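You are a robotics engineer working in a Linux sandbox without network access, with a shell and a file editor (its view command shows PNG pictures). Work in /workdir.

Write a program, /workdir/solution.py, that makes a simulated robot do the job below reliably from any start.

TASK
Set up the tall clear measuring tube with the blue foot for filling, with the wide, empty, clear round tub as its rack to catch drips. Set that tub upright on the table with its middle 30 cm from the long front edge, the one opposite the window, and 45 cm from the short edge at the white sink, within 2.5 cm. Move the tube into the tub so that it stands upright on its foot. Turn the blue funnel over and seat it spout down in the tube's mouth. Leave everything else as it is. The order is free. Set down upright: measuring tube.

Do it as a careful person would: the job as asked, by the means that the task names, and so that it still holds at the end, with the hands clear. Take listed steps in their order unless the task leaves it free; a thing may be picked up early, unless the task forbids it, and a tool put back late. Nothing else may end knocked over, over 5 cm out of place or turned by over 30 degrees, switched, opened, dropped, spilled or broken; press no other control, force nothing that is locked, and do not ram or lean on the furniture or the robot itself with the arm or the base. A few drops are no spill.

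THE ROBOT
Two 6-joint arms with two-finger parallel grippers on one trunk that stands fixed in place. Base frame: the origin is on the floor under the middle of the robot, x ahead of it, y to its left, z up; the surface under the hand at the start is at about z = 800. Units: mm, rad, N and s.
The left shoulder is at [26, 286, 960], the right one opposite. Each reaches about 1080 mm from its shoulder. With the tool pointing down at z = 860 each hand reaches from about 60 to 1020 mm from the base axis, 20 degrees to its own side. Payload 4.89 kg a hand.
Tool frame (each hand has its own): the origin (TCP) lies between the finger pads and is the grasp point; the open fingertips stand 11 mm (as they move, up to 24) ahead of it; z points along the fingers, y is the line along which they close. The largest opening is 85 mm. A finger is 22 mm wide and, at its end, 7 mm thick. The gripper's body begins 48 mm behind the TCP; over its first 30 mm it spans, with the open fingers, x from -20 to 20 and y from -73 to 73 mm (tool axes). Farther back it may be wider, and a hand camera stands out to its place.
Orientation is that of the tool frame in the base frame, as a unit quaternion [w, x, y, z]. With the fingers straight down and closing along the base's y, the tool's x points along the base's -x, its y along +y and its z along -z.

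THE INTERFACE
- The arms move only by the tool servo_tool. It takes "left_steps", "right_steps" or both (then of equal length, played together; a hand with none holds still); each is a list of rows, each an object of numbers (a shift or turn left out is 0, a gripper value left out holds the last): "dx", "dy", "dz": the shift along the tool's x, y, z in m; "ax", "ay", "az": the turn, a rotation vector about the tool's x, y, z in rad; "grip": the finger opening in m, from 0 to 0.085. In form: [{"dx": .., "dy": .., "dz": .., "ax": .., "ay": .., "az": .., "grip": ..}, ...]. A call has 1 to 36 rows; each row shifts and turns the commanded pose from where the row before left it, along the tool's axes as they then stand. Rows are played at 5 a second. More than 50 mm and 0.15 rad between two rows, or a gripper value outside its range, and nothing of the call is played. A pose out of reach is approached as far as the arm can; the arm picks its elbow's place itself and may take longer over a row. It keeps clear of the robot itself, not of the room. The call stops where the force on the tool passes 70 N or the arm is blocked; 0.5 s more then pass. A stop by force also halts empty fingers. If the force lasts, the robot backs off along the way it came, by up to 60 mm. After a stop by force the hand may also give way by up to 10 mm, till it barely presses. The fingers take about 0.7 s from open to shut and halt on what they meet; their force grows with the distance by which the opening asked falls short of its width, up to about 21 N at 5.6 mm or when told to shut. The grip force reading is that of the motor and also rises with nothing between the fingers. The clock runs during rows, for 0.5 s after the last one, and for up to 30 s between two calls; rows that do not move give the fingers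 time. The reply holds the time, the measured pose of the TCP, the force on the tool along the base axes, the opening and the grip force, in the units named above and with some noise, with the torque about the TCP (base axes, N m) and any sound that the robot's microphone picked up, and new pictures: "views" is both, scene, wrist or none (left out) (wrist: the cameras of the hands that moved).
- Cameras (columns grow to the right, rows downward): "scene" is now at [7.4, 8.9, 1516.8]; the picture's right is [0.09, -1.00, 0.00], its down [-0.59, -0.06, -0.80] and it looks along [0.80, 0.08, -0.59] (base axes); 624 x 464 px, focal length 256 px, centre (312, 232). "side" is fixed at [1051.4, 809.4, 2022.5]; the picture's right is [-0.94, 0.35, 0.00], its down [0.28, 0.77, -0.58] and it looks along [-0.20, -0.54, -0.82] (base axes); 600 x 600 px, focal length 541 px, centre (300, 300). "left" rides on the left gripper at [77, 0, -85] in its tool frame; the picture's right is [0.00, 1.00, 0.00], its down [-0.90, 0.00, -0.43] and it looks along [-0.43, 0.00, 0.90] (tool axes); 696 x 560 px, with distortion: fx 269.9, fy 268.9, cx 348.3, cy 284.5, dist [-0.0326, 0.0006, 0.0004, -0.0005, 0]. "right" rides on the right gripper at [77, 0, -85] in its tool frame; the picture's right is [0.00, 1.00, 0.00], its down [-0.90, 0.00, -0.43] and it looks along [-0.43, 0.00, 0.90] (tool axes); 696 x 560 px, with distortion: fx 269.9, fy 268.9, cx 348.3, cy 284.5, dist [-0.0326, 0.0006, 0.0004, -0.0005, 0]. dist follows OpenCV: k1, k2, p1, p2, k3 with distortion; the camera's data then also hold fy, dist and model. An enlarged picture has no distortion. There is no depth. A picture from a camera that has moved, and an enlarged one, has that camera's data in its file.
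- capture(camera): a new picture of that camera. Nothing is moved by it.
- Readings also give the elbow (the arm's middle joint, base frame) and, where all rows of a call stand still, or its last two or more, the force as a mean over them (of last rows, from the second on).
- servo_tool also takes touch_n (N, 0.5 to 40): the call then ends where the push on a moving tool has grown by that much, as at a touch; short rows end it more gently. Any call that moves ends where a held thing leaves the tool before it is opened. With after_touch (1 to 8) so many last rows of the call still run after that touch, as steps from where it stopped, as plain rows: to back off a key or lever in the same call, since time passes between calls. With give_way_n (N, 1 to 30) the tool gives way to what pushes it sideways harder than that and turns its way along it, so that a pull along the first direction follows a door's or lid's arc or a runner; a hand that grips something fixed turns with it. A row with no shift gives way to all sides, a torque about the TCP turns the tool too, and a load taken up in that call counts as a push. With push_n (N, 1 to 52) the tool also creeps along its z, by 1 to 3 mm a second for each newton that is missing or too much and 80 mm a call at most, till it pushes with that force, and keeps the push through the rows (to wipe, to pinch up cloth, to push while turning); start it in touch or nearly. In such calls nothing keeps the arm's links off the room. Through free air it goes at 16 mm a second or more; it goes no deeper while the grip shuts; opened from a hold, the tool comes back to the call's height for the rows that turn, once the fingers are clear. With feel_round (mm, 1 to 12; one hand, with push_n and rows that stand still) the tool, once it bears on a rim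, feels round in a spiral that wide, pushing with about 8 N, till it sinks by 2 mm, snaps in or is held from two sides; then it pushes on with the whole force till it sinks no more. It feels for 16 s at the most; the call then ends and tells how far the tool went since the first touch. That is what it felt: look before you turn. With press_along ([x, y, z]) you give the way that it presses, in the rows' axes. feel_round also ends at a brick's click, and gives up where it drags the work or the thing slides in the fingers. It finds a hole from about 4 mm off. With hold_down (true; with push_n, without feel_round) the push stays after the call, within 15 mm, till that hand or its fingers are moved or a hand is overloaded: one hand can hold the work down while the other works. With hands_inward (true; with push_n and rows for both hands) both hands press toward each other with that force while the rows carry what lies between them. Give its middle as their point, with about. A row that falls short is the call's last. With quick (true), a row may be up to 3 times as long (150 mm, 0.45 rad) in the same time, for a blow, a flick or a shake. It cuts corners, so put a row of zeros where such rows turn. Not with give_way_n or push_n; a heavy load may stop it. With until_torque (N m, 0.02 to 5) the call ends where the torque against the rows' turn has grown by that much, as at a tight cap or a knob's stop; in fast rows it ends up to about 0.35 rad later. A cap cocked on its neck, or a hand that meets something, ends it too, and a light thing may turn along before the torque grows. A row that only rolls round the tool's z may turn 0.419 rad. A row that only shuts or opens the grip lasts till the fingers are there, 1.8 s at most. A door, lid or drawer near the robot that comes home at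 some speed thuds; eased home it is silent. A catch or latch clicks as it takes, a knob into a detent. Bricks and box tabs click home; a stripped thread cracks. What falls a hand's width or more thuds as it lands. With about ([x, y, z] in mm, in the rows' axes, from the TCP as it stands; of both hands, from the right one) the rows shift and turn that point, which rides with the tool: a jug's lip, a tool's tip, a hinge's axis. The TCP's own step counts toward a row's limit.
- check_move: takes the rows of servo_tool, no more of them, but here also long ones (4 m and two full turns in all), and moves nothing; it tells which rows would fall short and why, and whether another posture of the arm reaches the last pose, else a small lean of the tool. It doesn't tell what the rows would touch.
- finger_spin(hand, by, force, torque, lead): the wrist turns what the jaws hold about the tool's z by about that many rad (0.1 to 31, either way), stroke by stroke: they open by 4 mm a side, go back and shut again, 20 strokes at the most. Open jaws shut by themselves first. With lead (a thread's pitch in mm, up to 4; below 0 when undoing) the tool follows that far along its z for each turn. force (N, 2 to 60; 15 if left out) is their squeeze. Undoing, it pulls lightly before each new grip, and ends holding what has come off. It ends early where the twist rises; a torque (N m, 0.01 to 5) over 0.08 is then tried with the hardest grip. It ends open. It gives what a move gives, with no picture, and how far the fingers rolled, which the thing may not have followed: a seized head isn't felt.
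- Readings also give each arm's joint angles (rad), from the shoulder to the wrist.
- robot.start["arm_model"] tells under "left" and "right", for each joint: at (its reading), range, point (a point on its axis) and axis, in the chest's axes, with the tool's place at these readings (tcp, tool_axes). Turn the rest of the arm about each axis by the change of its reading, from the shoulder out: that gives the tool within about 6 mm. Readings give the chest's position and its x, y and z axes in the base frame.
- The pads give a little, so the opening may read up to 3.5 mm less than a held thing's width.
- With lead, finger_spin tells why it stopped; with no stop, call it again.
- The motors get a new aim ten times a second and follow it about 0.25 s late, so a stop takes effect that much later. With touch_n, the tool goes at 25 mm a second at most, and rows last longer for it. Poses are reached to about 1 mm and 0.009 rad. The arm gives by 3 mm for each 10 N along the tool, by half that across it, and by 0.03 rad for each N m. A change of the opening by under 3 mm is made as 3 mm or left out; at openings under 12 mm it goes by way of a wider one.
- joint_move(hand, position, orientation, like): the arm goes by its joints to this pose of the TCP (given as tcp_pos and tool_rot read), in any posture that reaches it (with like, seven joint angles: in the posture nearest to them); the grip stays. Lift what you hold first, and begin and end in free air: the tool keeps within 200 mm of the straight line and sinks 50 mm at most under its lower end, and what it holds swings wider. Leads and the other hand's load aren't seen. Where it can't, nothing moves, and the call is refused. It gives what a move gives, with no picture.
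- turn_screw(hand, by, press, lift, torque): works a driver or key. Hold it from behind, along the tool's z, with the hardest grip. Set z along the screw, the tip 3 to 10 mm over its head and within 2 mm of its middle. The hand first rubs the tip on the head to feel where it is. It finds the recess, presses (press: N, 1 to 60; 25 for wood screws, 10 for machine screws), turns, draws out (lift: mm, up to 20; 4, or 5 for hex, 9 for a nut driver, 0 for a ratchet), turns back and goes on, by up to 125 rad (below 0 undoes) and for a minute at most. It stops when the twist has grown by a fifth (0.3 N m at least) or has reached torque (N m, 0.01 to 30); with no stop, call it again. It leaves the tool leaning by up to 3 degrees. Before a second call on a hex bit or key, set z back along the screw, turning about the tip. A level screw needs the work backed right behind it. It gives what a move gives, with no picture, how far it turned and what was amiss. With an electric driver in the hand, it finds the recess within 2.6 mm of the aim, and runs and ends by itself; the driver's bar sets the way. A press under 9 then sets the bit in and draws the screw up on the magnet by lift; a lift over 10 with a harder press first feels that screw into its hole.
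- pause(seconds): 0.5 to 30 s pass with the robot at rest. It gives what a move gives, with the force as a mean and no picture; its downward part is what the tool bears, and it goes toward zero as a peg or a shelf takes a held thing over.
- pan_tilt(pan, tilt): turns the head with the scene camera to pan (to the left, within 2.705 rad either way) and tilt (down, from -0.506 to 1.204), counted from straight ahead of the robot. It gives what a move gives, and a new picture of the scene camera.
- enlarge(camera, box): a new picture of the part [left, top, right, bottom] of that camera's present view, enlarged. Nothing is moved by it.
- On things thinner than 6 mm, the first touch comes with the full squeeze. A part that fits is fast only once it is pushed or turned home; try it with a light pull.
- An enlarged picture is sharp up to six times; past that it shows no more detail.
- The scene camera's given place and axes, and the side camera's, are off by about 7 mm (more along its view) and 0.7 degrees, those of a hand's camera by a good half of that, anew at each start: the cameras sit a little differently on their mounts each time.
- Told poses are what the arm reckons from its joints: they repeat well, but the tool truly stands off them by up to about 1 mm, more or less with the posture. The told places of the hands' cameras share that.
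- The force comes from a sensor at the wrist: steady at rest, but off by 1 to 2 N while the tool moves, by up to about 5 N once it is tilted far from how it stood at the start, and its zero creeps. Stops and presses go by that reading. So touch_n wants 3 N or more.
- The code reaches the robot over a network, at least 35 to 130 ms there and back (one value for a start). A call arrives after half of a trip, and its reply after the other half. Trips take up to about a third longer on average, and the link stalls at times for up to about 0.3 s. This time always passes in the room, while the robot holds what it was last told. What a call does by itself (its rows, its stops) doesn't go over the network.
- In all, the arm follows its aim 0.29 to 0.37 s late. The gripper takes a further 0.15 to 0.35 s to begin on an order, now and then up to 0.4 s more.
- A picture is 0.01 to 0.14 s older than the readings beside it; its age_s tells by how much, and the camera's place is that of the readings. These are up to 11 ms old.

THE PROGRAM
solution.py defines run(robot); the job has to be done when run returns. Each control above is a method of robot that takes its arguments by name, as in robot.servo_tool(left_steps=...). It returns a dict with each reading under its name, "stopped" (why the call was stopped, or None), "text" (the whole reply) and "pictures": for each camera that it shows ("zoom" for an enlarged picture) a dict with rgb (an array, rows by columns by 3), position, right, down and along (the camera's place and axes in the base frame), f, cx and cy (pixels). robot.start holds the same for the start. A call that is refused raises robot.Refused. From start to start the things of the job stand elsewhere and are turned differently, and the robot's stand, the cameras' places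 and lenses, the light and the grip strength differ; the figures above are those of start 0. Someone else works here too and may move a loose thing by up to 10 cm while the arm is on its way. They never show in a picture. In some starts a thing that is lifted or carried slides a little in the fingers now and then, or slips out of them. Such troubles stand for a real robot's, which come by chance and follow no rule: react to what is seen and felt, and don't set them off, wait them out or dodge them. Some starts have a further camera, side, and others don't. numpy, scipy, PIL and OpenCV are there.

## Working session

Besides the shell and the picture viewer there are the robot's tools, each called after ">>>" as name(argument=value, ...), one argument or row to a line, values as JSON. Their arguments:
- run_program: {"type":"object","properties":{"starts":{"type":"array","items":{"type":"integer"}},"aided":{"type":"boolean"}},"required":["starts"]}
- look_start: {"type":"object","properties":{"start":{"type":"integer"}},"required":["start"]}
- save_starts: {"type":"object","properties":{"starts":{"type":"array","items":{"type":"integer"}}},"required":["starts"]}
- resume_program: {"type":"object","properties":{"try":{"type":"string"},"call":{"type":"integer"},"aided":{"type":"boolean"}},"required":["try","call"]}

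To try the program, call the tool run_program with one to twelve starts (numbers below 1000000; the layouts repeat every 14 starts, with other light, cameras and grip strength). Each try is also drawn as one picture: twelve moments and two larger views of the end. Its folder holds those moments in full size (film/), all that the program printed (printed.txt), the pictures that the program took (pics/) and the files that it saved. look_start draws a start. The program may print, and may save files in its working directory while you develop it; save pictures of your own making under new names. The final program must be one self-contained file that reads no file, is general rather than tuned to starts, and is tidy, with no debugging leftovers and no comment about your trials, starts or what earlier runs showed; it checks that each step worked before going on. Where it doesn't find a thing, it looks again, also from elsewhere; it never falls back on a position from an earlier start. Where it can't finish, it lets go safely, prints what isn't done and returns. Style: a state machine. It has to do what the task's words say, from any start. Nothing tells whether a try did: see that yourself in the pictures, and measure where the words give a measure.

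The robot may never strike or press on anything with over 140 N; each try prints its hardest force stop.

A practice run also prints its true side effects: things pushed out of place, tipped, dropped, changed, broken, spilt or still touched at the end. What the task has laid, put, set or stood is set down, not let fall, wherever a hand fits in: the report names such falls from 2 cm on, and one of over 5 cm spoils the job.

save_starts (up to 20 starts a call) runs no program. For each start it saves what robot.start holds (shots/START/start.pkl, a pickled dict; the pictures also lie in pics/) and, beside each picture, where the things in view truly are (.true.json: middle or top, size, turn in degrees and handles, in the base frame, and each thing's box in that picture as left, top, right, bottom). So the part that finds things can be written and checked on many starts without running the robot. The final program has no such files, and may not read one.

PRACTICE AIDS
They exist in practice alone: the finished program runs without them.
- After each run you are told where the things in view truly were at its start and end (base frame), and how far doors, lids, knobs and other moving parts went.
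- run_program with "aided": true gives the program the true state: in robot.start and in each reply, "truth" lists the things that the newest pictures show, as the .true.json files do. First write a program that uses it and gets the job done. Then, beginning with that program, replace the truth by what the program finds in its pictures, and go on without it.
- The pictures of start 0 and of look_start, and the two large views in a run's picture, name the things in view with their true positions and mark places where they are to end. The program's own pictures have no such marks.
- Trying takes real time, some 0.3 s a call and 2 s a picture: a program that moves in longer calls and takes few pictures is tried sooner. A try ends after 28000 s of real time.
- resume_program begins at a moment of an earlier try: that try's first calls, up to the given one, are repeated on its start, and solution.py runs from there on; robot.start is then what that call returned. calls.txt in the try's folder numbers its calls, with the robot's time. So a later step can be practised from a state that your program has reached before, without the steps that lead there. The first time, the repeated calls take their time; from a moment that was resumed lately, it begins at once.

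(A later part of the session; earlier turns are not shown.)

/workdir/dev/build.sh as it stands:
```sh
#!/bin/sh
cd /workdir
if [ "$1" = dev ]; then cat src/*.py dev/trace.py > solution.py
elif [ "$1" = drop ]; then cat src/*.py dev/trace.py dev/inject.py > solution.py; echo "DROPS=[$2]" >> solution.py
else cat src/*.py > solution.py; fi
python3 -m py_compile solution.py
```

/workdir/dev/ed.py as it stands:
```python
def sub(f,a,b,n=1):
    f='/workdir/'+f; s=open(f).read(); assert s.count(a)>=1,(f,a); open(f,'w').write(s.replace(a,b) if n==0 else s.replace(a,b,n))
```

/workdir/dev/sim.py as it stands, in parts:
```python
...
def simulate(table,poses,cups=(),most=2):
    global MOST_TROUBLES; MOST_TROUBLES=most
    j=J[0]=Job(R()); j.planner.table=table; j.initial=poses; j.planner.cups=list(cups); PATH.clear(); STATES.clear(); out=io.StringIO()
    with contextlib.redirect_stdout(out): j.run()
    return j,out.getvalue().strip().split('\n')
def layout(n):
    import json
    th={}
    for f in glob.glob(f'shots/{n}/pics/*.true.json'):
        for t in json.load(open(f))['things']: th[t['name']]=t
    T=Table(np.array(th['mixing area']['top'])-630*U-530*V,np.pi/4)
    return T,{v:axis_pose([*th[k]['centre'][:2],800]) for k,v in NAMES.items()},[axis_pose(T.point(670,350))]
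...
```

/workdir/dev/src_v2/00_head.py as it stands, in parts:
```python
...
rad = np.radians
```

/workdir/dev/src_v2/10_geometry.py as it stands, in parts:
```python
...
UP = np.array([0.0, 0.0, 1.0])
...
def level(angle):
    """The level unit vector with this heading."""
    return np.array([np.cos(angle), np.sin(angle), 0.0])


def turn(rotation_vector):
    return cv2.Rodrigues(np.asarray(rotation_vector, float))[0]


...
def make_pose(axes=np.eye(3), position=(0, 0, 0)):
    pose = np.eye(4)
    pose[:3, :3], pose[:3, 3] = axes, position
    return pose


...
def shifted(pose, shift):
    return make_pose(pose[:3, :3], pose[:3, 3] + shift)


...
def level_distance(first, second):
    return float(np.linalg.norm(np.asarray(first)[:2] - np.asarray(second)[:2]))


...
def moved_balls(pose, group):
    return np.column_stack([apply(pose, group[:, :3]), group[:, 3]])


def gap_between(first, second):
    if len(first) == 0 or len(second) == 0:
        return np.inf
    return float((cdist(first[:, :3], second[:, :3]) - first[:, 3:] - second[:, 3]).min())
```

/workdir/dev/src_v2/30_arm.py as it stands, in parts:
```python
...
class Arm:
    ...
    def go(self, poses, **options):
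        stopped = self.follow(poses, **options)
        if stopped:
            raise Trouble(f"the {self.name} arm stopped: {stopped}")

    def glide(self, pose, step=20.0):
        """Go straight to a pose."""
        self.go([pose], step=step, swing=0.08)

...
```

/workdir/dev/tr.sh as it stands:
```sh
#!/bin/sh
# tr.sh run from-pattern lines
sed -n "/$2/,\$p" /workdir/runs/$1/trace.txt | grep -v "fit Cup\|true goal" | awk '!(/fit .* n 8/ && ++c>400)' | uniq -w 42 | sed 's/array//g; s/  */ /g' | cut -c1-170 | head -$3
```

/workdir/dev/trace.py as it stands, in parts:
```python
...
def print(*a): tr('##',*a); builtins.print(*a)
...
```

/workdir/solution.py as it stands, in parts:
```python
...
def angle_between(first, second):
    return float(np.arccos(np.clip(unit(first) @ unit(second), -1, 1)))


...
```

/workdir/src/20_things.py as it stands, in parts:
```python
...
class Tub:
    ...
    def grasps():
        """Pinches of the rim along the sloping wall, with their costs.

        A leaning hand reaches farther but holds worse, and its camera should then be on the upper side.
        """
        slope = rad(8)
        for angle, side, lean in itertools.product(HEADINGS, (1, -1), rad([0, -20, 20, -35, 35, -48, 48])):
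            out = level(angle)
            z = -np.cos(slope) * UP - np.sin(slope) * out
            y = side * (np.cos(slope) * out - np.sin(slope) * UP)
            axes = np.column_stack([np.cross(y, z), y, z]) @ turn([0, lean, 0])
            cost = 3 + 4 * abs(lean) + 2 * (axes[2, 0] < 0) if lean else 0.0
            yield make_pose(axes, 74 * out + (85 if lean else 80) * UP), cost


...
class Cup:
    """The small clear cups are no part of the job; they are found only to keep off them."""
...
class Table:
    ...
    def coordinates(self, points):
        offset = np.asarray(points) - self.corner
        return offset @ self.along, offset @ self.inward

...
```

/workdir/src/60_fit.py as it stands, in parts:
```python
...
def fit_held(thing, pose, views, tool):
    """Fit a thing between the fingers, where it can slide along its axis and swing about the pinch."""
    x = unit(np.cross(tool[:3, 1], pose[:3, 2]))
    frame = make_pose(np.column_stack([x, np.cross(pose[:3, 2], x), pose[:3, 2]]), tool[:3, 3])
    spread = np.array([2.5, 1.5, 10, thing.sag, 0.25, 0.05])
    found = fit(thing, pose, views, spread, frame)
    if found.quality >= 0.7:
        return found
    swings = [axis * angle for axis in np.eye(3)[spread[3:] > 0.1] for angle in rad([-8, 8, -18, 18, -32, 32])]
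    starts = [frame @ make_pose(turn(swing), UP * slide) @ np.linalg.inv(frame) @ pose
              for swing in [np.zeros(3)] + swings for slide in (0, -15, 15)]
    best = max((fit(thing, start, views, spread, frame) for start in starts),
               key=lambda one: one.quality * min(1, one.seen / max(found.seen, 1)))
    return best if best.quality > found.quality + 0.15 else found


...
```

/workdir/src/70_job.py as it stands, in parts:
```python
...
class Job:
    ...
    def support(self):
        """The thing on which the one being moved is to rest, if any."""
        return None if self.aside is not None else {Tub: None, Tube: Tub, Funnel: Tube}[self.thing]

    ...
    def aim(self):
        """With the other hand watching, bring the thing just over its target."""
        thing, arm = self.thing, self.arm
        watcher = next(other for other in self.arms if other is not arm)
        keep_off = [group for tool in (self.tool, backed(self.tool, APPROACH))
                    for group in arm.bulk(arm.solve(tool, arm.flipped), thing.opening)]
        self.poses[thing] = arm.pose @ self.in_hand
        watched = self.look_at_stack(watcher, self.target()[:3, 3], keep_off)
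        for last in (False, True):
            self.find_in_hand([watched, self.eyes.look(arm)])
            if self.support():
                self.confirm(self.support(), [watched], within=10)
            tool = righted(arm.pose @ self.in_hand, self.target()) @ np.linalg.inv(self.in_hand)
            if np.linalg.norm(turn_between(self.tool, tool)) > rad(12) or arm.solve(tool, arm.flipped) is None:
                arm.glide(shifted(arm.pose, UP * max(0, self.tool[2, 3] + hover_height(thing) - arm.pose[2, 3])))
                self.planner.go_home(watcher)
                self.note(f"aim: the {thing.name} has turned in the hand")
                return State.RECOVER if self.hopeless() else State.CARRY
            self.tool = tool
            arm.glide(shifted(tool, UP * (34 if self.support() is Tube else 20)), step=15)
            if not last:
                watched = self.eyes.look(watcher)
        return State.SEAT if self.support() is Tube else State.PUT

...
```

```bash
cd /workdir && cat dev/sim2.py; cat dev/inject.py; timeout 550 python3 dev/sim2.py 1 30 2>&1 | tail -40
```

```text
exec(open('dev/sim.py').read())
# random moves of up to 10 cm
rng=np.random.default_rng(int(sys.argv[1])); bad=0
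for k in range(int(sys.argv[2])):
    n=k%14; T,P,C=layout(n); th=STACK[rng.integers(3)]
    for _ in range(99):
        p=shifted(P[th],level(rng.uniform(0,7))*rng.uniform(50,100)); a,i=T.coordinates(p[:3,3])
        if 45<i<280 and a>45 and gap_between(moved_balls(p,th.bulk),np.vstack([moved_balls(P[o],o.bulk) for o in STACK if o is not th]+[moved_balls(C[0],Cup.bulk)]))>5: break
    P[th]=p; d={t.name:np.round(T.coordinates(v[:3,3])).astype(int).tolist() for t,v in P.items()}; far=level_distance(P[Tub][:3,3],(26,286)); j,out=simulate(T,P,C)
    if len(out)>1 or out[-1][0]!='D': bad+=1; print(n,th.name,d,round(far),[s for s in STATES if s.startswith(('grip','slide'))],out[:-1],out[-1][:8])
print('bad',bad)

# ======== dev: let one thing fall once, somewhere on its way
_follow=Arm.follow; DROP={}
def follow(self,poses,**k):
    j=JOB[0]; poses=list(poses)
    if not DROP:
        rng=np.random.default_rng(int(j.link.robot.start['pictures']['left']['rgb'].sum()))
        DROP.update(thing=DROPS[rng.integers(len(DROPS))],state=['lift','carry','carry','carry'][rng.integers(4)],part=rng.uniform(0.05,1),done=False)
        tr('DROP',DROP)
    if not DROP['done'] and NOW[0]==DROP['state']+'_'+DROP['thing'].name and self is j.arm:
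        DROP['done']=True; _follow(self,poses[:max(1,int(len(poses)*DROP['part']))],**k)
        self.link.call('servo_tool',**{self.name+'_steps':[{'grip':(self.opening+(12 if j.thing is not Funnel else 60))/1000},{},{},{'grip':0},{}]})
        print('dropped',j.thing.name,DROP['state'],self.pose[:3,3].round())
        return 'the held thing left the tool'
    return _follow(self,poses,**k)
Arm.follow=follow
7 tub {'tub': [948, 188], 'tube': [118, 185], 'funnel': [644, 151]} 1132 [] ['choose: no hand can take the tub where it lies', 'choose: no hand can take the tub where it lies'] Not done
bad 1
```

```bash
cd /workdir && sed -i "s/\['lift','carry','carry','carry'\]/['lift','lift','lift','carry']/" dev/inject.py && dev/build.sh drop "Tub,Tube,Tube,Funnel"
```

```text
(no output)
```

>>> run_program(
  starts=[0,1,2,3,4,5,6,7,8,9],
  aided=true,
)

```text
start 0: the program ran to its end; ended at 287 s after 159 calls; force stops 0; side effects: none; picture: runs/018_start0/film.png
truly, at the start (base frame, mm): clean dye tub middle [797.0, 207.0, 846.0], turned -139.0 degrees; mixing area top [1103.0, -127.0, 800.0], turned -135.0 degrees; measuring cylinder middle [574.0, -164.0, 925.0], turned -106.0 degrees; funnel middle [649.0, 55.0, 862.0], turned -22.0 degrees
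truly, at the end (base frame, mm): clean dye tub middle [811.0, -90.0, 846.0], turned -116.0 degrees; mixing area top [1103.0, -127.0, 800.0], turned -135.0 degrees; measuring cylinder middle [811.0, -91.0, 929.0], turned -100.0 degrees; funnel middle [805.0, -99.0, 1060.0], turned -130.0 degrees
truly, parts that move: kitchen scale tare button slides from 0 (shut) to 2 (open) mm: -0 at the start, -0 to -0 on the way, -0 at the end; kettle lid turns from 0 (shut) to 82 (open) degrees: -0 at the start, -0 to -0 on the way, -0 at the end; plant sprayer trigger turns from 0 (shut) to 20 (open) degrees: -0 at the start, -0 to -0 on the way, -0 at the end
dropped tube lift [ 575. -163. 1070.]
lift: the left arm stopped: the held thing left the tool
aim: the left arm stopped: it fell short of its aim
Done: the tub is at its place, with the tube in it and the funnel seated.

start 1: the program ran to its end; ended at 279 s after 152 calls; force stops 0; side effects: none; picture: runs/018_start1/film.png
truly, at the start (base frame, mm): clean dye tub middle [833.0, 187.0, 846.0], turned 138.0 degrees; mixing area top [1103.0, -127.0, 800.0], turned -135.0 degrees; measuring cylinder middle [519.0, -122.0, 925.0], turned 46.0 degrees; funnel middle [682.0, 53.0, 862.0], turned 40.0 degrees
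truly, at the end (base frame, mm): clean dye tub middle [812.0, -87.0, 846.0], turned 161.0 degrees; mixing area top [1103.0, -127.0, 800.0], turned -135.0 degrees; measuring cylinder middle [812.0, -86.0, 929.0], turned 56.0 degrees; funnel middle [805.0, -93.0, 1061.0], turned -134.0 degrees
truly, parts that move: kitchen scale tare button slides from 0 (shut) to 2 (open) mm: -0 at the start, -0 to -0 on the way, -0 at the end; kettle lid turns from 0 (shut) to 82 (open) degrees: -0 at the start, -0 to -0 on the way, -0 at the end; plant sprayer trigger turns from 0 (shut) to 20 (open) degrees: -0 at the start, -0 to -0 on the way, -0 at the end
dropped funnel lift [674.  47. 954.]
lift: the left arm stopped: the held thing left the tool
Done: the tub is at its place, with the tube in it and the funnel seated.

start 2: the program ran to its end; ended at 266 s after 150 calls; force stops 0; side effects: none; picture: runs/018_start2/film.png
truly, at the start (base frame, mm): clean dye tub middle [1016.0, 296.0, 846.0], turned -129.0 degrees; mixing area top [1103.0, -127.0, 800.0], turned -135.0 degrees; measuring cylinder middle [441.0, -192.0, 925.0], turned 26.0 degrees; funnel middle [662.0, 35.0, 862.0], turned -176.0 degrees
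truly, at the end (base frame, mm): clean dye tub middle [813.0, -88.0, 846.0], turned -177.0 degrees; mixing area top [1103.0, -127.0, 800.0], turned -135.0 degrees; measuring cylinder middle [812.0, -87.0, 929.0], turned 79.0 degrees; funnel middle [821.0, -83.0, 1061.0], turned 20.0 degrees
truly, parts that move: kitchen scale tare button slides from 0 (shut) to 2 (open) mm: -0 at the start, -0 to -0 on the way, -0 at the end; kettle lid turns from 0 (shut) to 82 (open) degrees: -0 at the start, -0 to -0 on the way, -0 at the end; plant sprayer trigger turns from 0 (shut) to 20 (open) degrees: -0 at the start, -0 to -0 on the way, -0 at the end
dropped tube lift [ 441. -193. 1070.]
lift: the left arm stopped: the held thing left the tool
Done: the tub is at its place, with the tube in it and the funnel seated.

start 3: the program ran to its end; ended at 285 s after 152 calls; force stops 0; side effects: none; picture: runs/018_start3/film.png
truly, at the start (base frame, mm): clean dye tub middle [968.0, 381.0, 846.0], turned 16.0 degrees; mixing area top [1068.0, -163.0, 800.0], turned -135.0 degrees; measuring cylinder middle [444.0, -198.0, 925.0], turned 159.0 degrees; funnel middle [677.0, 47.0, 862.0], turned 39.0 degrees
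truly, at the end (base frame, mm): clean dye tub middle [775.0, -119.0, 846.0], turned -3.0 degrees; mixing area top [1068.0, -163.0, 800.0], turned -135.0 degrees; measuring cylinder middle [775.0, -120.0, 929.0], turned 170.0 degrees; funnel middle [773.0, -130.0, 1061.0], turned -102.0 degrees
truly, parts that move: kitchen scale tare button slides from 0 (shut) to 2 (open) mm: -0 at the start, -0 to -0 on the way, -0 at the end; kettle lid turns from 0 (shut) to 82 (open) degrees: -0 at the start, -0 to -0 on the way, -0 at the end; plant sprayer trigger turns from 0 (shut) to 20 (open) degrees: -0 at the start, -0 to -0 on the way, -0 at the end
dropped funnel lift [670.  45. 954.]
lift: the left arm stopped: the held thing left the tool
Done: the tub is at its place, with the tube in it and the funnel seated.

start 4: the program ran to its end; ended at 253 s after 152 calls; force stops 0; side effects: none; picture: runs/018_start4/film.png
truly, at the start (base frame, mm): clean dye tub middle [840.0, 289.0, 846.0], turned -48.0 degrees; mixing area top [1068.0, -162.0, 800.0], turned -135.0 degrees; measuring cylinder middle [386.0, -188.0, 925.0], turned 3.0 degrees; funnel middle [726.0, 95.0, 862.0], turned 102.0 degrees
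truly, at the end (base frame, mm): clean dye tub middle [778.0, -123.0, 846.0], turned -35.0 degrees; mixing area top [1068.0, -162.0, 800.0], turned -135.0 degrees; measuring cylinder middle [778.0, -123.0, 929.0], turned 16.0 degrees; funnel middle [772.0, -116.0, 1060.0], turned 129.0 degrees
truly, parts that move: kitchen scale tare button slides from 0 (shut) to 2 (open) mm: -0 at the start, -0 to -0 on the way, -0 at the end; kettle lid turns from 0 (shut) to 82 (open) degrees: -0 at the start, -0 to -0 on the way, -0 at the end; plant sprayer trigger turns from 0 (shut) to 20 (open) degrees: -0 at the start, -0 to -0 on the way, -0 at the end
dropped tube carry [ 467. -199. 1102.]
carry: the left arm stopped: the held thing left the tool
Done: the tub is at its place, with the tube in it and the funnel seated.

start 5: the program ran to its end; ended at 280 s after 163 calls; force stops 0; side effects: none; picture: runs/018_start5/film.png
truly, at the start (base frame, mm): clean dye tub middle [917.0, 293.0, 846.0], turned 148.0 degrees; mixing area top [1068.0, -163.0, 800.0], turned -135.0 degrees; measuring cylinder middle [533.0, -256.0, 925.0], turned -6.0 degrees; funnel middle [688.0, 56.0, 862.0], turned 101.0 degrees
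truly, at the end (base frame, mm): clean dye tub middle [773.0, -121.0, 846.0], turned 164.0 degrees; mixing area top [1068.0, -163.0, 800.0], turned -135.0 degrees; measuring cylinder middle [773.0, -121.0, 929.0], turned -17.0 degrees; funnel middle [770.0, -111.0, 1060.0], turned 109.0 degrees
truly, parts that move: kitchen scale tare button slides from 0 (shut) to 2 (open) mm: -0 at the start, -0 to -0 on the way, -0 at the end; kettle lid turns from 0 (shut) to 82 (open) degrees: -0 at the start, -0 to -0 on the way, -0 at the end; plant sprayer trigger turns from 0 (shut) to 20 (open) degrees: -0 at the start, -0 to -0 on the way, -0 at the end
dropped tube lift [ 534. -254. 1070.]
lift: the left arm stopped: the held thing left the tool
aim: the left arm stopped: it fell short of its aim
Done: the tub is at its place, with the tube in it and the funnel seated.

start 6: the program ran to its end; ended at 317 s after 182 calls; force stops 0; side effects: none; picture: runs/018_start6/film.png
truly, at the start (base frame, mm): clean dye tub middle [929.0, 252.0, 846.0], turned -110.0 degrees; mixing area top [1068.0, -92.0, 800.0], turned -135.0 degrees; measuring cylinder middle [479.0, -210.0, 925.0], turned 54.0 degrees; funnel middle [682.0, 191.0, 862.0], turned -133.0 degrees
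truly, at the end (base frame, mm): clean dye tub middle [778.0, -54.0, 846.0], turned -138.0 degrees; mixing area top [1068.0, -92.0, 800.0], turned -135.0 degrees; measuring cylinder middle [777.0, -55.0, 929.0], turned 83.0 degrees; funnel middle [787.0, -56.0, 1061.0], turned -7.0 degrees
truly, parts that move: kitchen scale tare button slides from 0 (shut) to 2 (open) mm: -0 at the start, -0 to -0 on the way, -0 at the end; kettle lid turns from 0 (shut) to 82 (open) degrees: -0 at the start, -0 to -0 on the way, -0 at the end; plant sprayer trigger turns from 0 (shut) to 20 (open) degrees: -0 at the start, -0 to -0 on the way, -0 at the end
approach: the tub is not seen where it should be
dropped tube carry [ 527. -199. 1092.]
carry: the left arm stopped: the held thing left the tool
Done: the tub is at its place, with the tube in it and the funnel seated.

start 7: the program ran to its end; ended at 316 s after 174 calls; force stops 0; side effects: none; picture: runs/018_start7/film.png
truly, at the start (base frame, mm): clean dye tub middle [1079.0, 290.0, 846.0], turned 32.0 degrees; mixing area top [1174.0, -127.0, 800.0], turned -135.0 degrees; measuring cylinder middle [568.0, -245.0, 925.0], turned 159.0 degrees; funnel middle [916.0, 151.0, 862.0], turned -141.0 degrees
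truly, at the end (base frame, mm): clean dye tub middle [880.0, -86.0, 846.0], turned 45.0 degrees; mixing area top [1174.0, -127.0, 800.0], turned -135.0 degrees; measuring cylinder middle [878.0, -87.0, 929.0], turned -177.0 degrees; funnel middle [877.0, -77.0, 1060.0], turned 95.0 degrees
truly, parts that move: kettle lid turns from 0 (shut) to 82 (open) degrees: -0 at the start, -0 to -0 on the way, -0 at the end; kitchen scale tare button slides from 0 (shut) to 2 (open) mm: -0 at the start, -0 to -0 on the way, -0 at the end; plant sprayer trigger turns from 0 (shut) to 20 (open) degrees: -0 at the start, -0 to -0 on the way, -0 at the end
dropped tub lift [916. 324. 949.]
lift: the left arm stopped: the held thing left the tool
Done: the tub is at its place, with the tube in it and the funnel seated.

start 8: the program ran to its end; ended at 255 s after 152 calls; force stops 0; side effects: none; picture: runs/018_start8/film.png
truly, at the start (base frame, mm): clean dye tub middle [996.0, 282.0, 846.0], turned -165.0 degrees; mixing area top [1068.0, -162.0, 800.0], turned -135.0 degrees; measuring cylinder middle [575.0, -104.0, 925.0], turned 51.0 degrees; funnel middle [627.0, 60.0, 862.0], turned -66.0 degrees
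truly, at the end (base frame, mm): clean dye tub middle [779.0, -122.0, 846.0], turned 171.0 degrees; mixing area top [1068.0, -162.0, 800.0], turned -135.0 degrees; measuring cylinder middle [778.0, -122.0, 929.0], turned 42.0 degrees; funnel middle [780.0, -132.0, 1061.0], turned -79.0 degrees
truly, parts that move: kitchen scale tare button slides from 0 (shut) to 2 (open) mm: -0 at the start, -0 to -0 on the way, -0 at the end; kettle lid turns from 0 (shut) to 82 (open) degrees: -0 at the start, -0 to -0 on the way, -0 at the end; plant sprayer trigger turns from 0 (shut) to 20 (open) degrees: -0 at the start, -0 to -0 on the way, -0 at the end
dropped tub carry [912. 258. 964.]
carry: the left arm stopped: the held thing left the tool
Done: the tub is at its place, with the tube in it and the funnel seated.

start 9: the program ran to its end; ended at 253 s after 150 calls; force stops 0; side effects: none; picture: runs/018_start9/film.png
truly, at the start (base frame, mm): clean dye tub middle [870.0, 330.0, 846.0], turned -162.0 degrees; mixing area top [1068.0, -92.0, 800.0], turned -135.0 degrees; measuring cylinder middle [555.0, -203.0, 925.0], turned -139.0 degrees; funnel middle [660.0, 167.0, 862.0], turned -120.0 degrees
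truly, at the end (base frame, mm): clean dye tub middle [779.0, -50.0, 846.0], turned -160.0 degrees; mixing area top [1068.0, -92.0, 800.0], turned -135.0 degrees; measuring cylinder middle [779.0, -51.0, 929.0], turned -107.0 degrees; funnel middle [789.0, -54.0, 1061.0], turned -13.0 degrees
truly, parts that move: kitchen scale tare button slides from 0 (shut) to 2 (open) mm: -0 at the start, -0 to -0 on the way, -0 at the end; kettle lid turns from 0 (shut) to 82 (open) degrees: -0 at the start, -0 to -0 on the way, -0 at the end; plant sprayer trigger turns from 0 (shut) to 20 (open) degrees: -0 at the start, -0 to -0 on the way, -0 at the end
dropped tube lift [ 555. -204. 1070.]
lift: the left arm stopped: the held thing left the tool
Done: the tub is at its place, with the tube in it and the funnel seated.
```

```bash
cd /workdir && for s in 0 5; do echo == $s; grep -n "aim: the left" -B22 -A12 runs/018_start$s/trace.txt | sed 's/array//g; s/  */ /g' | cut -c1-200; done
```

```text
== 0
42- poses [('tub', ([811.1, -89.9, 800. ]), 0), ('tube', ([ 574.4, -164. , 800. ]), 0), ('funnel', ([640.1, 59.7, 800. ]), 0)] goal [812.4 -88.5 800. ] cups 1
43- true goal [813.1 -91.6 800. ]
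44-choose_tub call 50 t 95.1 None
45-approach_tube call 50 t 95.1 None
46- fit Tube pic 20 n 1 q 0.97 seen 132 pos [ 574.5 -163.6 800. ] d [0.1 0.4 0. ] tilt 0.0
47- fit Tube pic 21 n 1 q 0.94 seen 165 pos [ 574.5 -163.1 800. ] d [0.1 0.9 0. ] tilt 0.0
48- fit Tube pic 22 n 1 q 0.89 seen 177 pos [ 574.5 -162.9 800. ] d [0. 0.1 0. ] tilt 0.0
49- fit Tube pic 23 n 1 q 0.83 seen 178 pos [ 574.3 -163.1 800. ] d [-0.2 -0. 0. ] tilt 0.0
50- fit Tube pic 24 n 1 q 0.84 seen 149 pos [ 574.7 -163.6 800. ] d [ 0.1 -0.5 0. ] tilt 0.0
51-grip_tube call 61 t 109.4 ('left', False, 64.8)
52-lift_tube call 62 t 111.9 ('left', False, 30.4)
53- truth tube [574.0, -164.0, 995.0] yaw -106.0 tilt 0 [869.0, 1120.0]
54- truth tube [574.0, -164.0, 925.0] yaw -102.0 tilt 0 [800.0, 1050.0]
55-## dropped tube lift [ 575. -163. 1070.]
56-## lift: the left arm stopped: the held thing left the tool
57-recover_tube call 64 t 117.3 ('left', False, 27.2)
58- truth tube [575.0, -164.0, 976.0] yaw -102.0 tilt 0 [850.0, 1101.0]
59-carry_tube call 66 t 121.3 ('left', False, 27.2)
60- truth tube [579.0, -167.0, 995.0] yaw -100.0 tilt 0 [870.0, 1120.0]
61-aim_tube call 67 t 122.9 ('left', False, 27.2)
62- held Tube pic 26 n 2 q 0.42 seen 220 lead [ 579.2 -166.2 936.9] d [ 0. -0.1 -2.6] turn 0.1
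63- truth tube [573.0, -164.0, 925.0] yaw -99.0 tilt 0 [800.0, 1050.0]
64:## aim: the left arm stopped: it fell short of its aim
65-recover_tube call 71 t 128.9 ('left', False, 30.0)
66- truth tube [573.0, -164.0, 925.0] yaw -98.0 tilt 0 [800.0, 1050.0]
67- stopped: stopped in row 3 (left hand): the force on the tool changed by as much as was asked; the commanded pose now lies on the row's line, as far along as the tool got [-1.2, -1.6, 1.7] [0.6, -0
68- truth tube [574.0, -164.0, 925.0] yaw -99.0 tilt 0 [800.0, 1050.0]
69- truth tube [573.0, -163.0, 925.0] yaw -99.0 tilt 0 [800.0, 1050.0]
70-survey_tube call 76 t 138.1 None
71- fit Cup pic 34 n 8 q 0.89 seen 408 pos [1020.3 16.5 800. ] d [ 3.1 -1.7 0. ] tilt 0.0
72- fit Cup pic 34 n 8 q 0.56 seen 264 pos [1436.2 10.1 800. ] d [-1.7 1.5 0. ] tilt 0.0
73- fit Tub pic 34 n 8 q 1.00 seen 746 pos [811.4 -90.3 800. ] d [-4.5 1.7 0. ] tilt 0.0
74- fit Tub pic 34 n 8 q 1.00 seen 746 pos [811.4 -90.3 800. ] d [-0. 0. 0.] tilt 0.0
75- fit Tube pic 34 n 8 q 0.97 seen 573 pos [ 573.3 -163.2 800. ] d [ 1.2 -3.4 0. ] tilt 0.0
76- fit Tube pic 34 n 8 q 0.97 seen 572 pos [ 573.3 -163.2 800. ] d [-0. 0. 0.] tilt 0.0
== 5
46- true goal [ 778.1 -127.6 800. ]
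47-choose_tub call 50 t 92.9 None
48-approach_tube call 50 t 92.9 None
49- fit Tube pic 20 n 1 q 0.99 seen 132 pos [ 534.2 -255.3 800. ] d [1.6 1.2 0. ] tilt 0.0
50- fit Tube pic 21 n 1 q 0.94 seen 165 pos [ 533.6 -254.5 800. ] d [0.9 2. 0. ] tilt 0.0
51- fit Tube pic 22 n 1 q 0.88 seen 179 pos [ 533.4 -254.6 800. ] d [-0.2 -0. 0. ] tilt 0.0
52- fit Tube pic 23 n 1 q 0.83 seen 184 pos [ 533.7 -254.5 800. ] d [0.1 0. 0. ] tilt 0.0
53- fit Tube pic 24 n 1 q 0.83 seen 149 pos [ 533.6 -254.4 800. ] d [0. 0.1 0. ] tilt 0.0
54-grip_tube call 61 t 107.2 ('left', False, 63.8)
55- truth tube [534.0, -255.0, 925.0] yaw -6.0 tilt 0 [800.0, 1050.0]
56-lift_tube call 62 t 109.5 ('left', False, 29.6)
57- truth tube [535.0, -255.0, 996.0] yaw -6.0 tilt 0 [870.0, 1121.0]
58- truth tube [535.0, -255.0, 925.0] yaw 0.0 tilt 0 [800.0, 1050.0]
59-## dropped tube lift [ 534. -254. 1070.]
60-## lift: the left arm stopped: the held thing left the tool
61-recover_tube call 64 t 114.2 ('left', False, 29.3)
62- truth tube [535.0, -255.0, 975.0] yaw 0.0 tilt 0 [850.0, 1100.0]
63-carry_tube call 66 t 117.9 ('left', False, 29.3)
64- truth tube [516.0, -230.0, 994.0] yaw -3.0 tilt 0 [869.0, 1119.0]
65-aim_tube call 67 t 119.6 ('left', False, 29.3)
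66- held Tube pic 26 n 2 q 0.41 seen 224 lead [ 518.2 -230.2 939.8] d [ 3.3 -0.5 0.4] turn 0.9
67- truth tube [514.0, -229.0, 925.0] yaw -5.0 tilt 0 [800.0, 1050.0]
68:## aim: the left arm stopped: it fell short of its aim
69-recover_tube call 71 t 125.1 ('left', False, 29.3)
70- stopped: stopped in row 3 (left hand): the force on the tool changed by as much as was asked; the commanded pose now lies on the row's line, as far along as the tool got [-1.2, 1.5, 0.7] [-0.2, 0.
71- truth tube [515.0, -230.0, 925.0] yaw -5.0 tilt 0 [800.0, 1050.0]
72-survey_tube call 76 t 133.7 None
73- fit Cup pic 34 n 8 q 0.89 seen 478 pos [937.4 -2.7 800. ] d [ 1.8 -2. 0. ] tilt 0.0
74- fit Cup pic 34 n 8 q 0.56 seen 118 pos [1370.3 560.8 800. ] d [-1.1 0. 0. ] tilt 0.0
75- fit Tub pic 34 n 8 q 0.99 seen 692 pos [ 772.9 -120.8 800. ] d [-3.5 3.5 0. ] tilt 0.0
76- fit Tub pic 34 n 8 q 0.99 seen 691 pos [ 772.9 -120.8 800. ] d [-0. 0. 0.] tilt 0.0
77- fit Tube pic 34 n 8 q 0.90 seen 505 pos [ 513.3 -229.8 800. ] d [-1.2 0.1 0. ] tilt 0.0
78- fit Tube pic 34 n 8 q 0.90 seen 505 pos [ 513.3 -229.8 800. ] d [ 0. -0. 0.] tilt 0.0
79- fit Funnel pic 34 n 8 q 0.95 seen 733 pos [690.4 48.1 800. ] d [ 2.2 -1. 0. ] tilt 0.0
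80- fit Funnel pic 34 n 8 q 0.95 seen 733 pos [690.4 48.1 800. ] d [ 0. -0. 0.] tilt 0.0
```

```bash
cd /workdir && cat > dev/t30.py <<'E'
import glob,re,numpy as np
for f in sorted(glob.glob('runs/*/trace.txt')):
    last={}; st=None
    for l in open(f):
        if not l.startswith((' ','#')): st=l.split()[0]
        m=re.match(r'\s+truth (\w+) \[(.*?)\]',l)
        if m:
            p=np.array(eval(m[2])); n=m[1]
            if n in last and st.startswith(('approach','grip','survey','recover','inspect')) and np.linalg.norm((p-last[n])[:2])>25 and abs(p[2]-last[n][2])<3:
                print(f.split('/')[1],st,n,last[n],(p-last[n])[:2],'dist from L shoulder',round(np.hypot(*(last[n][:2]-[26,286]))),round(np.hypot(*(p[:2]-[26,286]))))
            last[n]=p
E
python3 dev/t30.py; ls runs | wc -l; ls runs/*/trace.txt | wc -l
```

```text
012_start0 approach_tub tub [797. 207. 846.] [ 60. -16.] dist from L shoulder 775 836
012_start11 recover_tub tub [ 997. 1257.   67.] [-208. -172.] dist from L shoulder 1373 1105
012_start12 approach_tub tub [1018.  318.  846.] [-1. 57.] dist from L shoulder 993 995
012_start3 approach_tub tub [968. 381. 846.] [-15. -71.] dist from L shoulder 947 927
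012_start9 approach_tub tub [870. 330. 846.] [-12. -62.] dist from L shoulder 845 832
014_start15 approach_funnel funnel [682.  53. 862.] [-67. -58.] dist from L shoulder 696 657
014_start17 approach_tub tub [968. 381. 846.] [-25. -74.] dist from L shoulder 947 917
015_start24 approach_tub tub [779.  -8. 846.] [-2. 51.] dist from L shoulder 808 789
015_start25 approach_tub funnel [823. 235. 862.] [-19. -70.] dist from L shoulder 799 787
016_start28 approach_tub tub [797. 207. 846.] [-31. -46.] dist from L shoulder 775 750
016_start30 approach_funnel funnel [662.  36. 862.] [ -5. -50.] dist from L shoulder 683 699
016_start33 approach_tub tub [917. 294. 846.] [  6. -61.] dist from L shoulder 891 899
016_start33 recover_tub tub [924. 226. 846.] [  3. -28.] dist from L shoulder 900 905
016_start36 approach_funnel funnel [627.  60. 862.] [-25. -47.] dist from L shoulder 642 637
017_start46 approach_tub tub [840. 289. 846.] [ 75. -10.] dist from L shoulder 814 889
018_start6 approach_tub tub [929. 252. 846.] [-4. 76.] dist from L shoulder 904 900
82
72
```

```bash
cd /workdir && cp -r src dev/src_v3 && cat dev/ed.py && python3 - <<'E'
exec(open('dev/ed.py').read())
sub('60_fit.py','''    starts = [frame @ make_pose(turn(swing), UP * slide) @ np.linalg.inv(frame) @ pose
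              for swing in [np.zeros(3)] + swings for slide in (0, -15, 15)]
''','''    changes = [make_pose(turn(swing), UP * slide) for swing in swings for slide in (0, -15, 15)]
    changes += [make_pose(position=UP * slide) for slide in range(-60, 61, 15)]
    starts = [frame @ change @ np.linalg.inv(frame) @ pose for change in changes]
''')
sub('70_job.py','''            arm.glide(shifted(tool, UP * (34 if self.support() is Tube else 20)), step=15)
''','''            arm.go([shifted(tool, UP * (34 if self.support() is Tube else 20))], step=5, swing=0.04, touch_n=6.0)
''')
sub('20_things.py','rad([0, -20, 20, -35, 35, -48, 48])','rad([0, -20, 20, -35, 35, -48, 48, -58, 58])')
E
cat dev/sim.py | head -80; cat > dev/t31.py <<'E'
exec(open('dev/sim.py').read())
for n in (7,11):
  for ang in range(-60,61,20):
    T,P,C=layout(n); p=shifted(P[Tub],level(rad(ang))*100); a,i=T.coordinates(p[:3,3]); P[Tub]=p
    g=gap_between(moved_balls(p,Tub.bulk),moved_balls(C[0],Cup.bulk))
    j,out=simulate(T,P,C); print(n,ang,round(a),round(i),round(level_distance(p[:3,3],(26,286))),'gap',round(g),[s for s in STATES if s.startswith(('grip','slide'))],out)
E
timeout 500 python3 dev/t31.py
```

```text
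def sub(f,a,b,n=1):
    f='/workdir/'+f; s=open(f).read(); assert s.count(a)>=1,(f,a); open(f,'w').write(s.replace(a,b) if n==0 else s.replace(a,b,n))
# offline kinematic simulator: perfect vision, no physics
exec(open('dev/lib.py').read())
import io,contextlib
START=pickle.load(open('shots/0/start.pkl','rb'))
class R:
    start=START
    class Refused(Exception): pass
    def pause(s,**k): return {}
def setq(arm,q):
    p=arm.forward(q)[0]; x,y,z,w=Rotation.from_matrix(p[:3,:3]).as_quat(); r=arm.link.readings
    r[arm.name+'_tool_rot']=[w,x,y,z]; r[arm.name+'_tcp_pos']=p[:3,3]; r[arm.name+'_joint angles']=np.insert(q,2,0)
J=[None]; PATH=[]; STATES=[]
def follow(s,poses,**k):
    j=J[0]; poses=list(poses)
    if k.get('touch_n'): poses=[j.tool]
    for p in poses:
        q=s.solve(p,s.flipped)
        if q is None: return 'it fell short'
        setq(s,q)
        if j.arm is s and j.in_hand is not None: PATH.append((j.thing,p@j.in_hand))
    return 'touch' if k.get('touch_n') and j.support() is not Tube else None
Arm.follow=follow
def grip(s,*o): s.link.readings[s.name+'_width']=o[-1] if o[-1]>0 else np.mean(J[0].thing.held_widths)
Arm.grip=grip
Arm.flip=lambda s: setq(s,s.solve(s.home(not s.flipped),not s.flipped))
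Eyes.look=lambda s,a: None
Job.confirm=lambda s,t,v,within: s.poses[t]
Job.find_in_hand=lambda s,v: None
Job.seated_fit=lambda s,v: Fit(s.seated_pose(),1,99)
def find_all(s,views):
    if not s.poses: s.poses.update(s.initial)
    return []
Job.find_all=find_all
for st in State:
    if st is State.END: continue
    def w(f,n):
        def g(s):
            r=f(s); STATES.append(n+(':'+s.arm.name[0]+'uf'[s.arm.flipped]+' p%.0f c%.0f'%tuple(np.degrees(np.arcsin([-s.arm.pose[2,2],s.arm.pose[2,0]]))) if n=='grip' else '')); return r
        return g
    setattr(Job,st.name.lower(),w(getattr(Job,st.name.lower()),st.name.lower()))
def simulate(table,poses,cups=(),most=2):
    global MOST_TROUBLES; MOST_TROUBLES=most
    j=J[0]=Job(R()); j.planner.table=table; j.initial=poses; j.planner.cups=list(cups); PATH.clear(); STATES.clear(); out=io.StringIO()
    with contextlib.redirect_stdout(out): j.run()
    return j,out.getvalue().strip().split('\n')
def layout(n):
    import json
    th={}
    for f in glob.glob(f'shots/{n}/pics/*.true.json'):
        for t in json.load(open(f))['things']: th[t['name']]=t
    T=Table(np.array(th['mixing area']['top'])-630*U-530*V,np.pi/4)
    return T,{v:axis_pose([*th[k]['centre'][:2],800]) for k,v in NAMES.items()},[axis_pose(T.point(670,350))]
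def stats(T):
    o=''
    for th in STACK:
        m=np.array([apply(p,th.middle) for t,p in PATH if t is th])
        if len(m):
            a,i=T.coordinates(m); o+=f' {th.name} in{i.min():.0f}..{i.max():.0f} z{m[:,2].max()-800-th.middle[2]:.0f} len{np.linalg.norm(np.diff(m,axis=0),axis=1).sum():.0f}'
    return o
if __name__=='__main__' and sys.argv[0].endswith('sim.py'):
    for n in range(14):
        T,P,C=layout(n); t=time.time(); j,out=simulate(T,P,C)
        print(n,[s for s in STATES if s.startswith(('grip','slide'))],stats(T),out[:-1],out[-1][:8],round(time.time()-t))
7 -60 832 265 1106 gap 61 ['grip:lu p41 c47', 'slide', 'grip:lu p82 c0', 'grip:ru p45 c-45', 'grip:lf p20 c70'] ['Done: the tub is at its place, with the tube in it and the funnel seated.']
7 -40 866 268 1131 gap 92 [] ['choose: no hand can take the tub where it lies', 'choose: no hand can take the tub where it lies', 'Not done: the tub is not at its place; the tube does not stand in the tub; the funnel is not seated in the tube; the last state could not be checked']
7 -20 900 259 1147 gap 126 [] ['choose: no hand can take the tub where it lies', 'choose: no hand can take the tub where it lies', 'Not done: the tub is not at its place; the tube does not stand in the tub; the funnel is not seated in the tube; the last state could not be checked']
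7 0 928 239 1153 gap 160 [] ['choose: no hand can take the tub where it lies', 'choose: no hand can take the tub where it lies', 'Not done: the tub is not at its place; the tube does not stand in the tub; the funnel is not seated in the tube; the last state could not be checked']
7 20 948 210 1148 gap 189 [] ['choose: no hand can take the tub where it lies', 'choose: no hand can take the tub where it lies', 'Not done: the tub is not at its place; the tube does not stand in the tub; the funnel is not seated in the tube; the last state could not be checked']
7 40 957 177 1132 gap 213 [] ['choose: no hand can take the tub where it lies', 'choose: no hand can take the tub where it lies', 'Not done: the tub is not at its place; the tube does not stand in the tub; the funnel is not seated in the tube; the last state could not be checked']
7 60 954 142 1107 gap 230 ['grip:lu p41 c47', 'slide', 'grip:lu p82 c-0', 'grip:ru p45 c-45', 'grip:lf p20 c70'] ['Done: the tub is at its place, with the tube in it and the funnel seated.']
11 -60 915 216 1092 gap 156 ['grip:lu p54 c35', 'slide', 'grip:lu p82 c-0', 'grip:lu p45 c-45', 'grip:lf p8 c82'] ['Done: the tub is at its place, with the tube in it and the funnel seated.']
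11 -40 949 219 1120 gap 187 ['grip:lu p41 c47', 'slide', 'grip:lu p82 c-0', 'grip:lu p45 c-45', 'grip:lf p8 c82'] ['Done: the tub is at its place, with the tube in it and the funnel seated.']
11 -20 983 210 1139 gap 221 [] ['choose: no hand can take the tub where it lies', 'choose: no hand can take the tub where it lies', 'Not done: the tub is not at its place; the tube does not stand in the tub; the funnel is not seated in the tube; the last state could not be checked']
11 0 1011 190 1149 gap 255 [] ['choose: no hand can take the tub where it lies', 'choose: no hand can take the tub where it lies', 'Not done: the tub is not at its place; the tube does not stand in the tub; the funnel is not seated in the tube; the last state could not be checked']
11 20 1031 161 1147 gap 285 [] ['choose: no hand can take the tub where it lies', 'choose: no hand can take the tub where it lies', 'Not done: the tub is not at its place; the tube does not stand in the tub; the funnel is not seated in the tube; the last state could not be checked']
11 40 1040 128 1135 gap 309 ['grip:lu p41 c47', 'slide', 'grip:lu p82 c-0', 'grip:lu p45 c-45', 'grip:lf p8 c82'] ['Done: the tub is at its place, with the tube in it and the funnel seated.']
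11 60 1037 93 1113 gap 325 ['grip:lu p54 c35', 'slide', 'grip:lu p82 c-0', 'grip:lu p45 c-45', 'grip:lf p8 c82'] ['Done: the tub is at its place, with the tube in it and the funnel seated.']Traceback (most recent call last):
  File "<stdin>", line 2, in <module>
  File "<string>", line 2, in sub
FileNotFoundError: [Errno 2] No such file or directory: '/workdir/60_fit.py'
```

```bash
cd /workdir && python3 - <<'E'
exec(open('dev/ed.py').read())
sub('src/60_fit.py','''    starts = [frame @ make_pose(turn(swing), UP * slide) @ np.linalg.inv(frame) @ pose
              for swing in [np.zeros(3)] + swings for slide in (0, -15, 15)]
''','''    changes = [make_pose(turn(swing), UP * slide) for swing in swings for slide in (0, -15, 15)]
    changes += [make_pose(position=UP * slide) for slide in range(-60, 61, 15)]
    starts = [frame @ change @ np.linalg.inv(frame) @ pose for change in changes]
''')
sub('src/70_job.py','''            arm.glide(shifted(tool, UP * (34 if self.support() is Tube else 20)), step=15)
''','''            arm.go([shifted(tool, UP * (34 if self.support() is Tube else 20))], step=5, swing=0.04, touch_n=6.0)
''')
sub('src/20_things.py','rad([0, -20, 20, -35, 35, -48, 48])','rad([0, -20, 20, -35, 35, -48, 48, -58, 58])')
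sub('dev/sim.py',"k.get('touch_n')","k.get('touch_n')==3",0)
E
dev/build.sh; head -12 dev/lib.py; timeout 500 python3 dev/t31.py | cut -c1-170
```

```text
import pickle,sys,time,glob,os
exec(''.join(open(f).read() for f in sorted(glob.glob('/workdir/src/*.py'))))
from PIL import Image
np.set_printoptions(precision=1,suppress=True,linewidth=200)
U=level(np.pi/4); V=level(-np.pi/4)
def load(run):
    log=pickle.load(open(f'{run}/log.pkl','rb'))
    for e in log:
        p=dict(e['pic']); p['rgb']=cv2.imdecode(p['rgb'],1)
        t=e['tools'].get(e['cam'],(None,85))
        e['view']=View(p,e['cam'],t[0],t[1])
    return log
7 -60 832 265 1106 gap 61 ['grip:lu p41 c47', 'slide', 'grip:lu p82 c0', 'grip:ru p45 c-45', 'grip:lf p20 c70'] ['Done: the tub is at its place, with the tube in it and t
7 -40 866 268 1131 gap 92 [] ['choose: no hand can take the tub where it lies', 'choose: no hand can take the tub where it lies', 'Not done: the tub is not at its place; 
7 -20 900 259 1147 gap 126 [] ['choose: no hand can take the tub where it lies', 'choose: no hand can take the tub where it lies', 'Not done: the tub is not at its place;
7 0 928 239 1153 gap 160 [] ['choose: no hand can take the tub where it lies', 'choose: no hand can take the tub where it lies', 'Not done: the tub is not at its place; t
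7 20 948 210 1148 gap 189 [] ['choose: no hand can take the tub where it lies', 'choose: no hand can take the tub where it lies', 'Not done: the tub is not at its place; 
7 40 957 177 1132 gap 213 ['grip:lu p32 c57', 'slide', 'grip:lu p82 c-0', 'grip:ru p45 c-45', 'grip:lf p20 c70'] ['Done: the tub is at its place, with the tube in it and 
7 60 954 142 1107 gap 230 ['grip:lu p41 c47', 'slide', 'grip:lu p82 c-0', 'grip:ru p45 c-45', 'grip:lf p20 c70'] ['Done: the tub is at its place, with the tube in it and 
11 -60 915 216 1092 gap 156 ['grip:lu p54 c35', 'slide', 'grip:lu p82 c-0', 'grip:lu p45 c-45', 'grip:lf p8 c82'] ['Done: the tub is at its place, with the tube in it and
11 -40 949 219 1120 gap 187 ['grip:lu p41 c47', 'slide', 'grip:lu p82 c-0', 'grip:lu p45 c-45', 'grip:lf p8 c82'] ['Done: the tub is at its place, with the tube in it and
11 -20 983 210 1139 gap 221 ['grip:lu p32 c57', 'slide', 'grip:lu p82 c-0', 'grip:lu p45 c-45', 'grip:lf p8 c82'] ['Done: the tub is at its place, with the tube in it and
11 0 1011 190 1149 gap 255 [] ['choose: no hand can take the tub where it lies', 'choose: no hand can take the tub where it lies', 'Not done: the tub is not at its place;
11 20 1031 161 1147 gap 285 ['grip:lu p32 c57', 'slide', 'grip:lu p82 c-0', 'grip:lu p45 c-45', 'grip:lf p8 c82'] ['Done: the tub is at its place, with the tube in it and
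11 40 1040 128 1135 gap 309 ['grip:lu p41 c47', 'slide', 'grip:lu p82 c-0', 'grip:lu p45 c-45', 'grip:lf p8 c82'] ['Done: the tub is at its place, with the tube in it and
11 60 1037 93 1113 gap 325 ['grip:lu p54 c35', 'slide', 'grip:lu p82 c-0', 'grip:lu p45 c-45', 'grip:lf p8 c82'] ['Done: the tub is at its place, with the tube in it and 
```

```bash
cd /workdir && dev/build.sh dev && cat >> solution.py <<'E'
_g=Tub.grasps
def grasps():
    far=level_distance(JOB[0].poses[Tub][:3,3],(26,286))>975
    return [(g,c) for g,c in _g() if not far or angle_between(g[:3,2],-UP)>rad(55)]
Tub.grasps=staticmethod(grasps)
E
```

```text
(no output)
```

>>> run_program(
  starts=[7,11,2],
  aided=true,
)

```text
start 7: the program ran to its end; ended at 250 s after 136 calls; force stops 0; side effects: none; picture: runs/019_start7/film.png
truly, at the start (base frame, mm): clean dye tub middle [1079.0, 290.0, 846.0], turned 32.0 degrees; mixing area top [1174.0, -127.0, 800.0], turned -135.0 degrees; measuring cylinder middle [568.0, -245.0, 925.0], turned 159.0 degrees; funnel middle [916.0, 151.0, 862.0], turned -141.0 degrees
truly, at the end (base frame, mm): clean dye tub middle [884.0, -86.0, 846.0], turned 11.0 degrees; mixing area top [1174.0, -127.0, 800.0], turned -135.0 degrees; measuring cylinder middle [883.0, -87.0, 929.0], turned -173.0 degrees; funnel middle [881.0, -77.0, 1061.0], turned 99.0 degrees
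truly, parts that move: kettle lid turns from 0 (shut) to 82 (open) degrees: -0 at the start, -0 to -0 on the way, -0 at the end; kitchen scale tare button slides from 0 (shut) to 2 (open) mm: -0 at the start, -0 to -0 on the way, -0 at the end; plant sprayer trigger turns from 0 (shut) to 20 (open) degrees: -0 at the start, -0 to -0 on the way, -0 at the end
Done: the tub is at its place, with the tube in it and the funnel seated.

start 11: the program ran to its end; ended at 250 s after 136 calls; force stops 0; side effects: none; picture: runs/019_start11/film.png
truly, at the start (base frame, mm): clean dye tub middle [1067.0, 418.0, 846.0], turned 69.0 degrees; mixing area top [1138.0, -92.0, 800.0], turned -135.0 degrees; measuring cylinder middle [675.0, 6.0, 925.0], turned -171.0 degrees; funnel middle [823.0, 235.0, 862.0], turned -41.0 degrees
truly, at the end (base frame, mm): clean dye tub middle [849.0, -51.0, 846.0], turned -8.0 degrees; mixing area top [1138.0, -92.0, 800.0], turned -135.0 degrees; measuring cylinder middle [847.0, -50.0, 929.0], turned -175.0 degrees; funnel middle [856.0, -54.0, 1061.0], turned -19.0 degrees
truly, parts that move: kettle lid turns from 0 (shut) to 82 (open) degrees: -0 at the start, -0 to -0 on the way, -0 at the end; kitchen scale tare button slides from 0 (shut) to 2 (open) mm: -0 at the start, -0 to -0 on the way, -0 at the end; plant sprayer trigger turns from 0 (shut) to 20 (open) degrees: -0 at the start, -0 to -0 on the way, -0 at the end
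Done: the tub is at its place, with the tube in it and the funnel seated.

start 2: the program ran to its end; ended at 240 s after 134 calls; force stops 0; side effects: none; picture: runs/019_start2/film.png
truly, at the start (base frame, mm): clean dye tub middle [1016.0, 296.0, 846.0], turned -129.0 degrees; mixing area top [1103.0, -127.0, 800.0], turned -135.0 degrees; measuring cylinder middle [441.0, -192.0, 925.0], turned 26.0 degrees; funnel middle [662.0, 35.0, 862.0], turned -176.0 degrees
truly, at the end (base frame, mm): clean dye tub middle [813.0, -86.0, 846.0], turned -108.0 degrees; mixing area top [1103.0, -127.0, 800.0], turned -135.0 degrees; measuring cylinder middle [811.0, -87.0, 929.0], turned 48.0 degrees; funnel middle [819.0, -81.0, 1061.0], turned 42.0 degrees
truly, parts that move: kitchen scale tare button slides from 0 (shut) to 2 (open) mm: -0 at the start, -0 to -0 on the way, -0 at the end; kettle lid turns from 0 (shut) to 82 (open) degrees: -0 at the start, -0 to -0 on the way, -0 at the end; plant sprayer trigger turns from 0 (shut) to 20 (open) degrees: -0 at the start, -0 to -0 on the way, -0 at the end
Done: the tub is at its place, with the tube in it and the funnel seated.
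```

```bash
cd /workdir && for s in 7 11 2; do dev/tr.sh 019_start$s approach_tub 16 | grep -v "fit"; done
```

```text
approach_tub call 20 t 36.6 None
grip_tub call 31 t 59.2 ('left', False, 44.0)
 truth tub [1076.0, 292.0, 853.0] yaw 30.0 tilt 6 [798.0, 908.0]
slide_tub call 32 t 61.4 ('left', False, 9.2)
 truth tub [987.0, 316.0, 854.0] yaw 30.0 tilt 6 [799.0, 909.0]
 truth tub [988.0, 321.0, 846.0] yaw 33.0 tilt 0 [800.0, 892.0]
inspect_tub call 35 t 68.7 ('left', False, 44.0)
 poses [('tub', ([988.5, 320.1, 800. ]), 0), ('tube', ([ 567.9, -246. , 800. ]), 0), ('funnel', ([923.6, 156.5, 800. ]), 0)] goal [883.2 -88.4 800. ] cups 1
choose_tub call 41 t 85.6 None
approach_tub call 41 t 85.6 None
approach_tub call 20 t 36.5 None
grip_tub call 31 t 59.2 ('left', False, 44.5)
 truth tub [1064.0, 417.0, 849.0] yaw 66.0 tilt 4 [798.0, 901.0]
slide_tub call 32 t 61.3 ('left', False, 15.6)
 truth tub [945.0, 337.0, 851.0] yaw 68.0 tilt 7 [796.0, 907.0]
 truth tub [948.0, 337.0, 846.0] yaw 73.0 tilt 0 [800.0, 892.0]
inspect_tub call 35 t 69.5 ('left', False, 44.5)
 poses [('tub', ([947.5, 336.8, 800. ]), 0), ('tube', ([674.8, 5.4, 800. ]), 0), ('funnel', ([815.3, 241.3, 800. ]), 0)] goal [848.3 -52.3 800. ] cups 1
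choose_tub call 41 t 86.6 None
approach_tub call 41 t 86.6 None
approach_tub call 20 t 36.2 None
grip_tub call 31 t 58.8 ('left', False, 43.9)
 truth tub [1013.0, 296.0, 849.0] yaw -132.0 tilt 3 [798.0, 900.0]
slide_tub call 32 t 60.9 ('left', False, 17.2)
 truth tub [835.0, 232.0, 849.0] yaw -131.0 tilt 4 [796.0, 902.0]
 truth tub [836.0, 232.0, 846.0] yaw -128.0 tilt 0 [800.0, 892.0]
inspect_tub call 35 t 70.6 ('left', False, 44.4)
 poses [('tub', ([835.6, 231.7, 800. ]), 0), ('tube', ([ 440.9, -191.6, 800. ]), 0), ('funnel', ([672.3, 35. , 800. ]), 0)] goal [813.4 -88.1 800. ] cups 1
choose_tub call 41 t 86.2 None
approach_tub call 41 t 86.2 None
```

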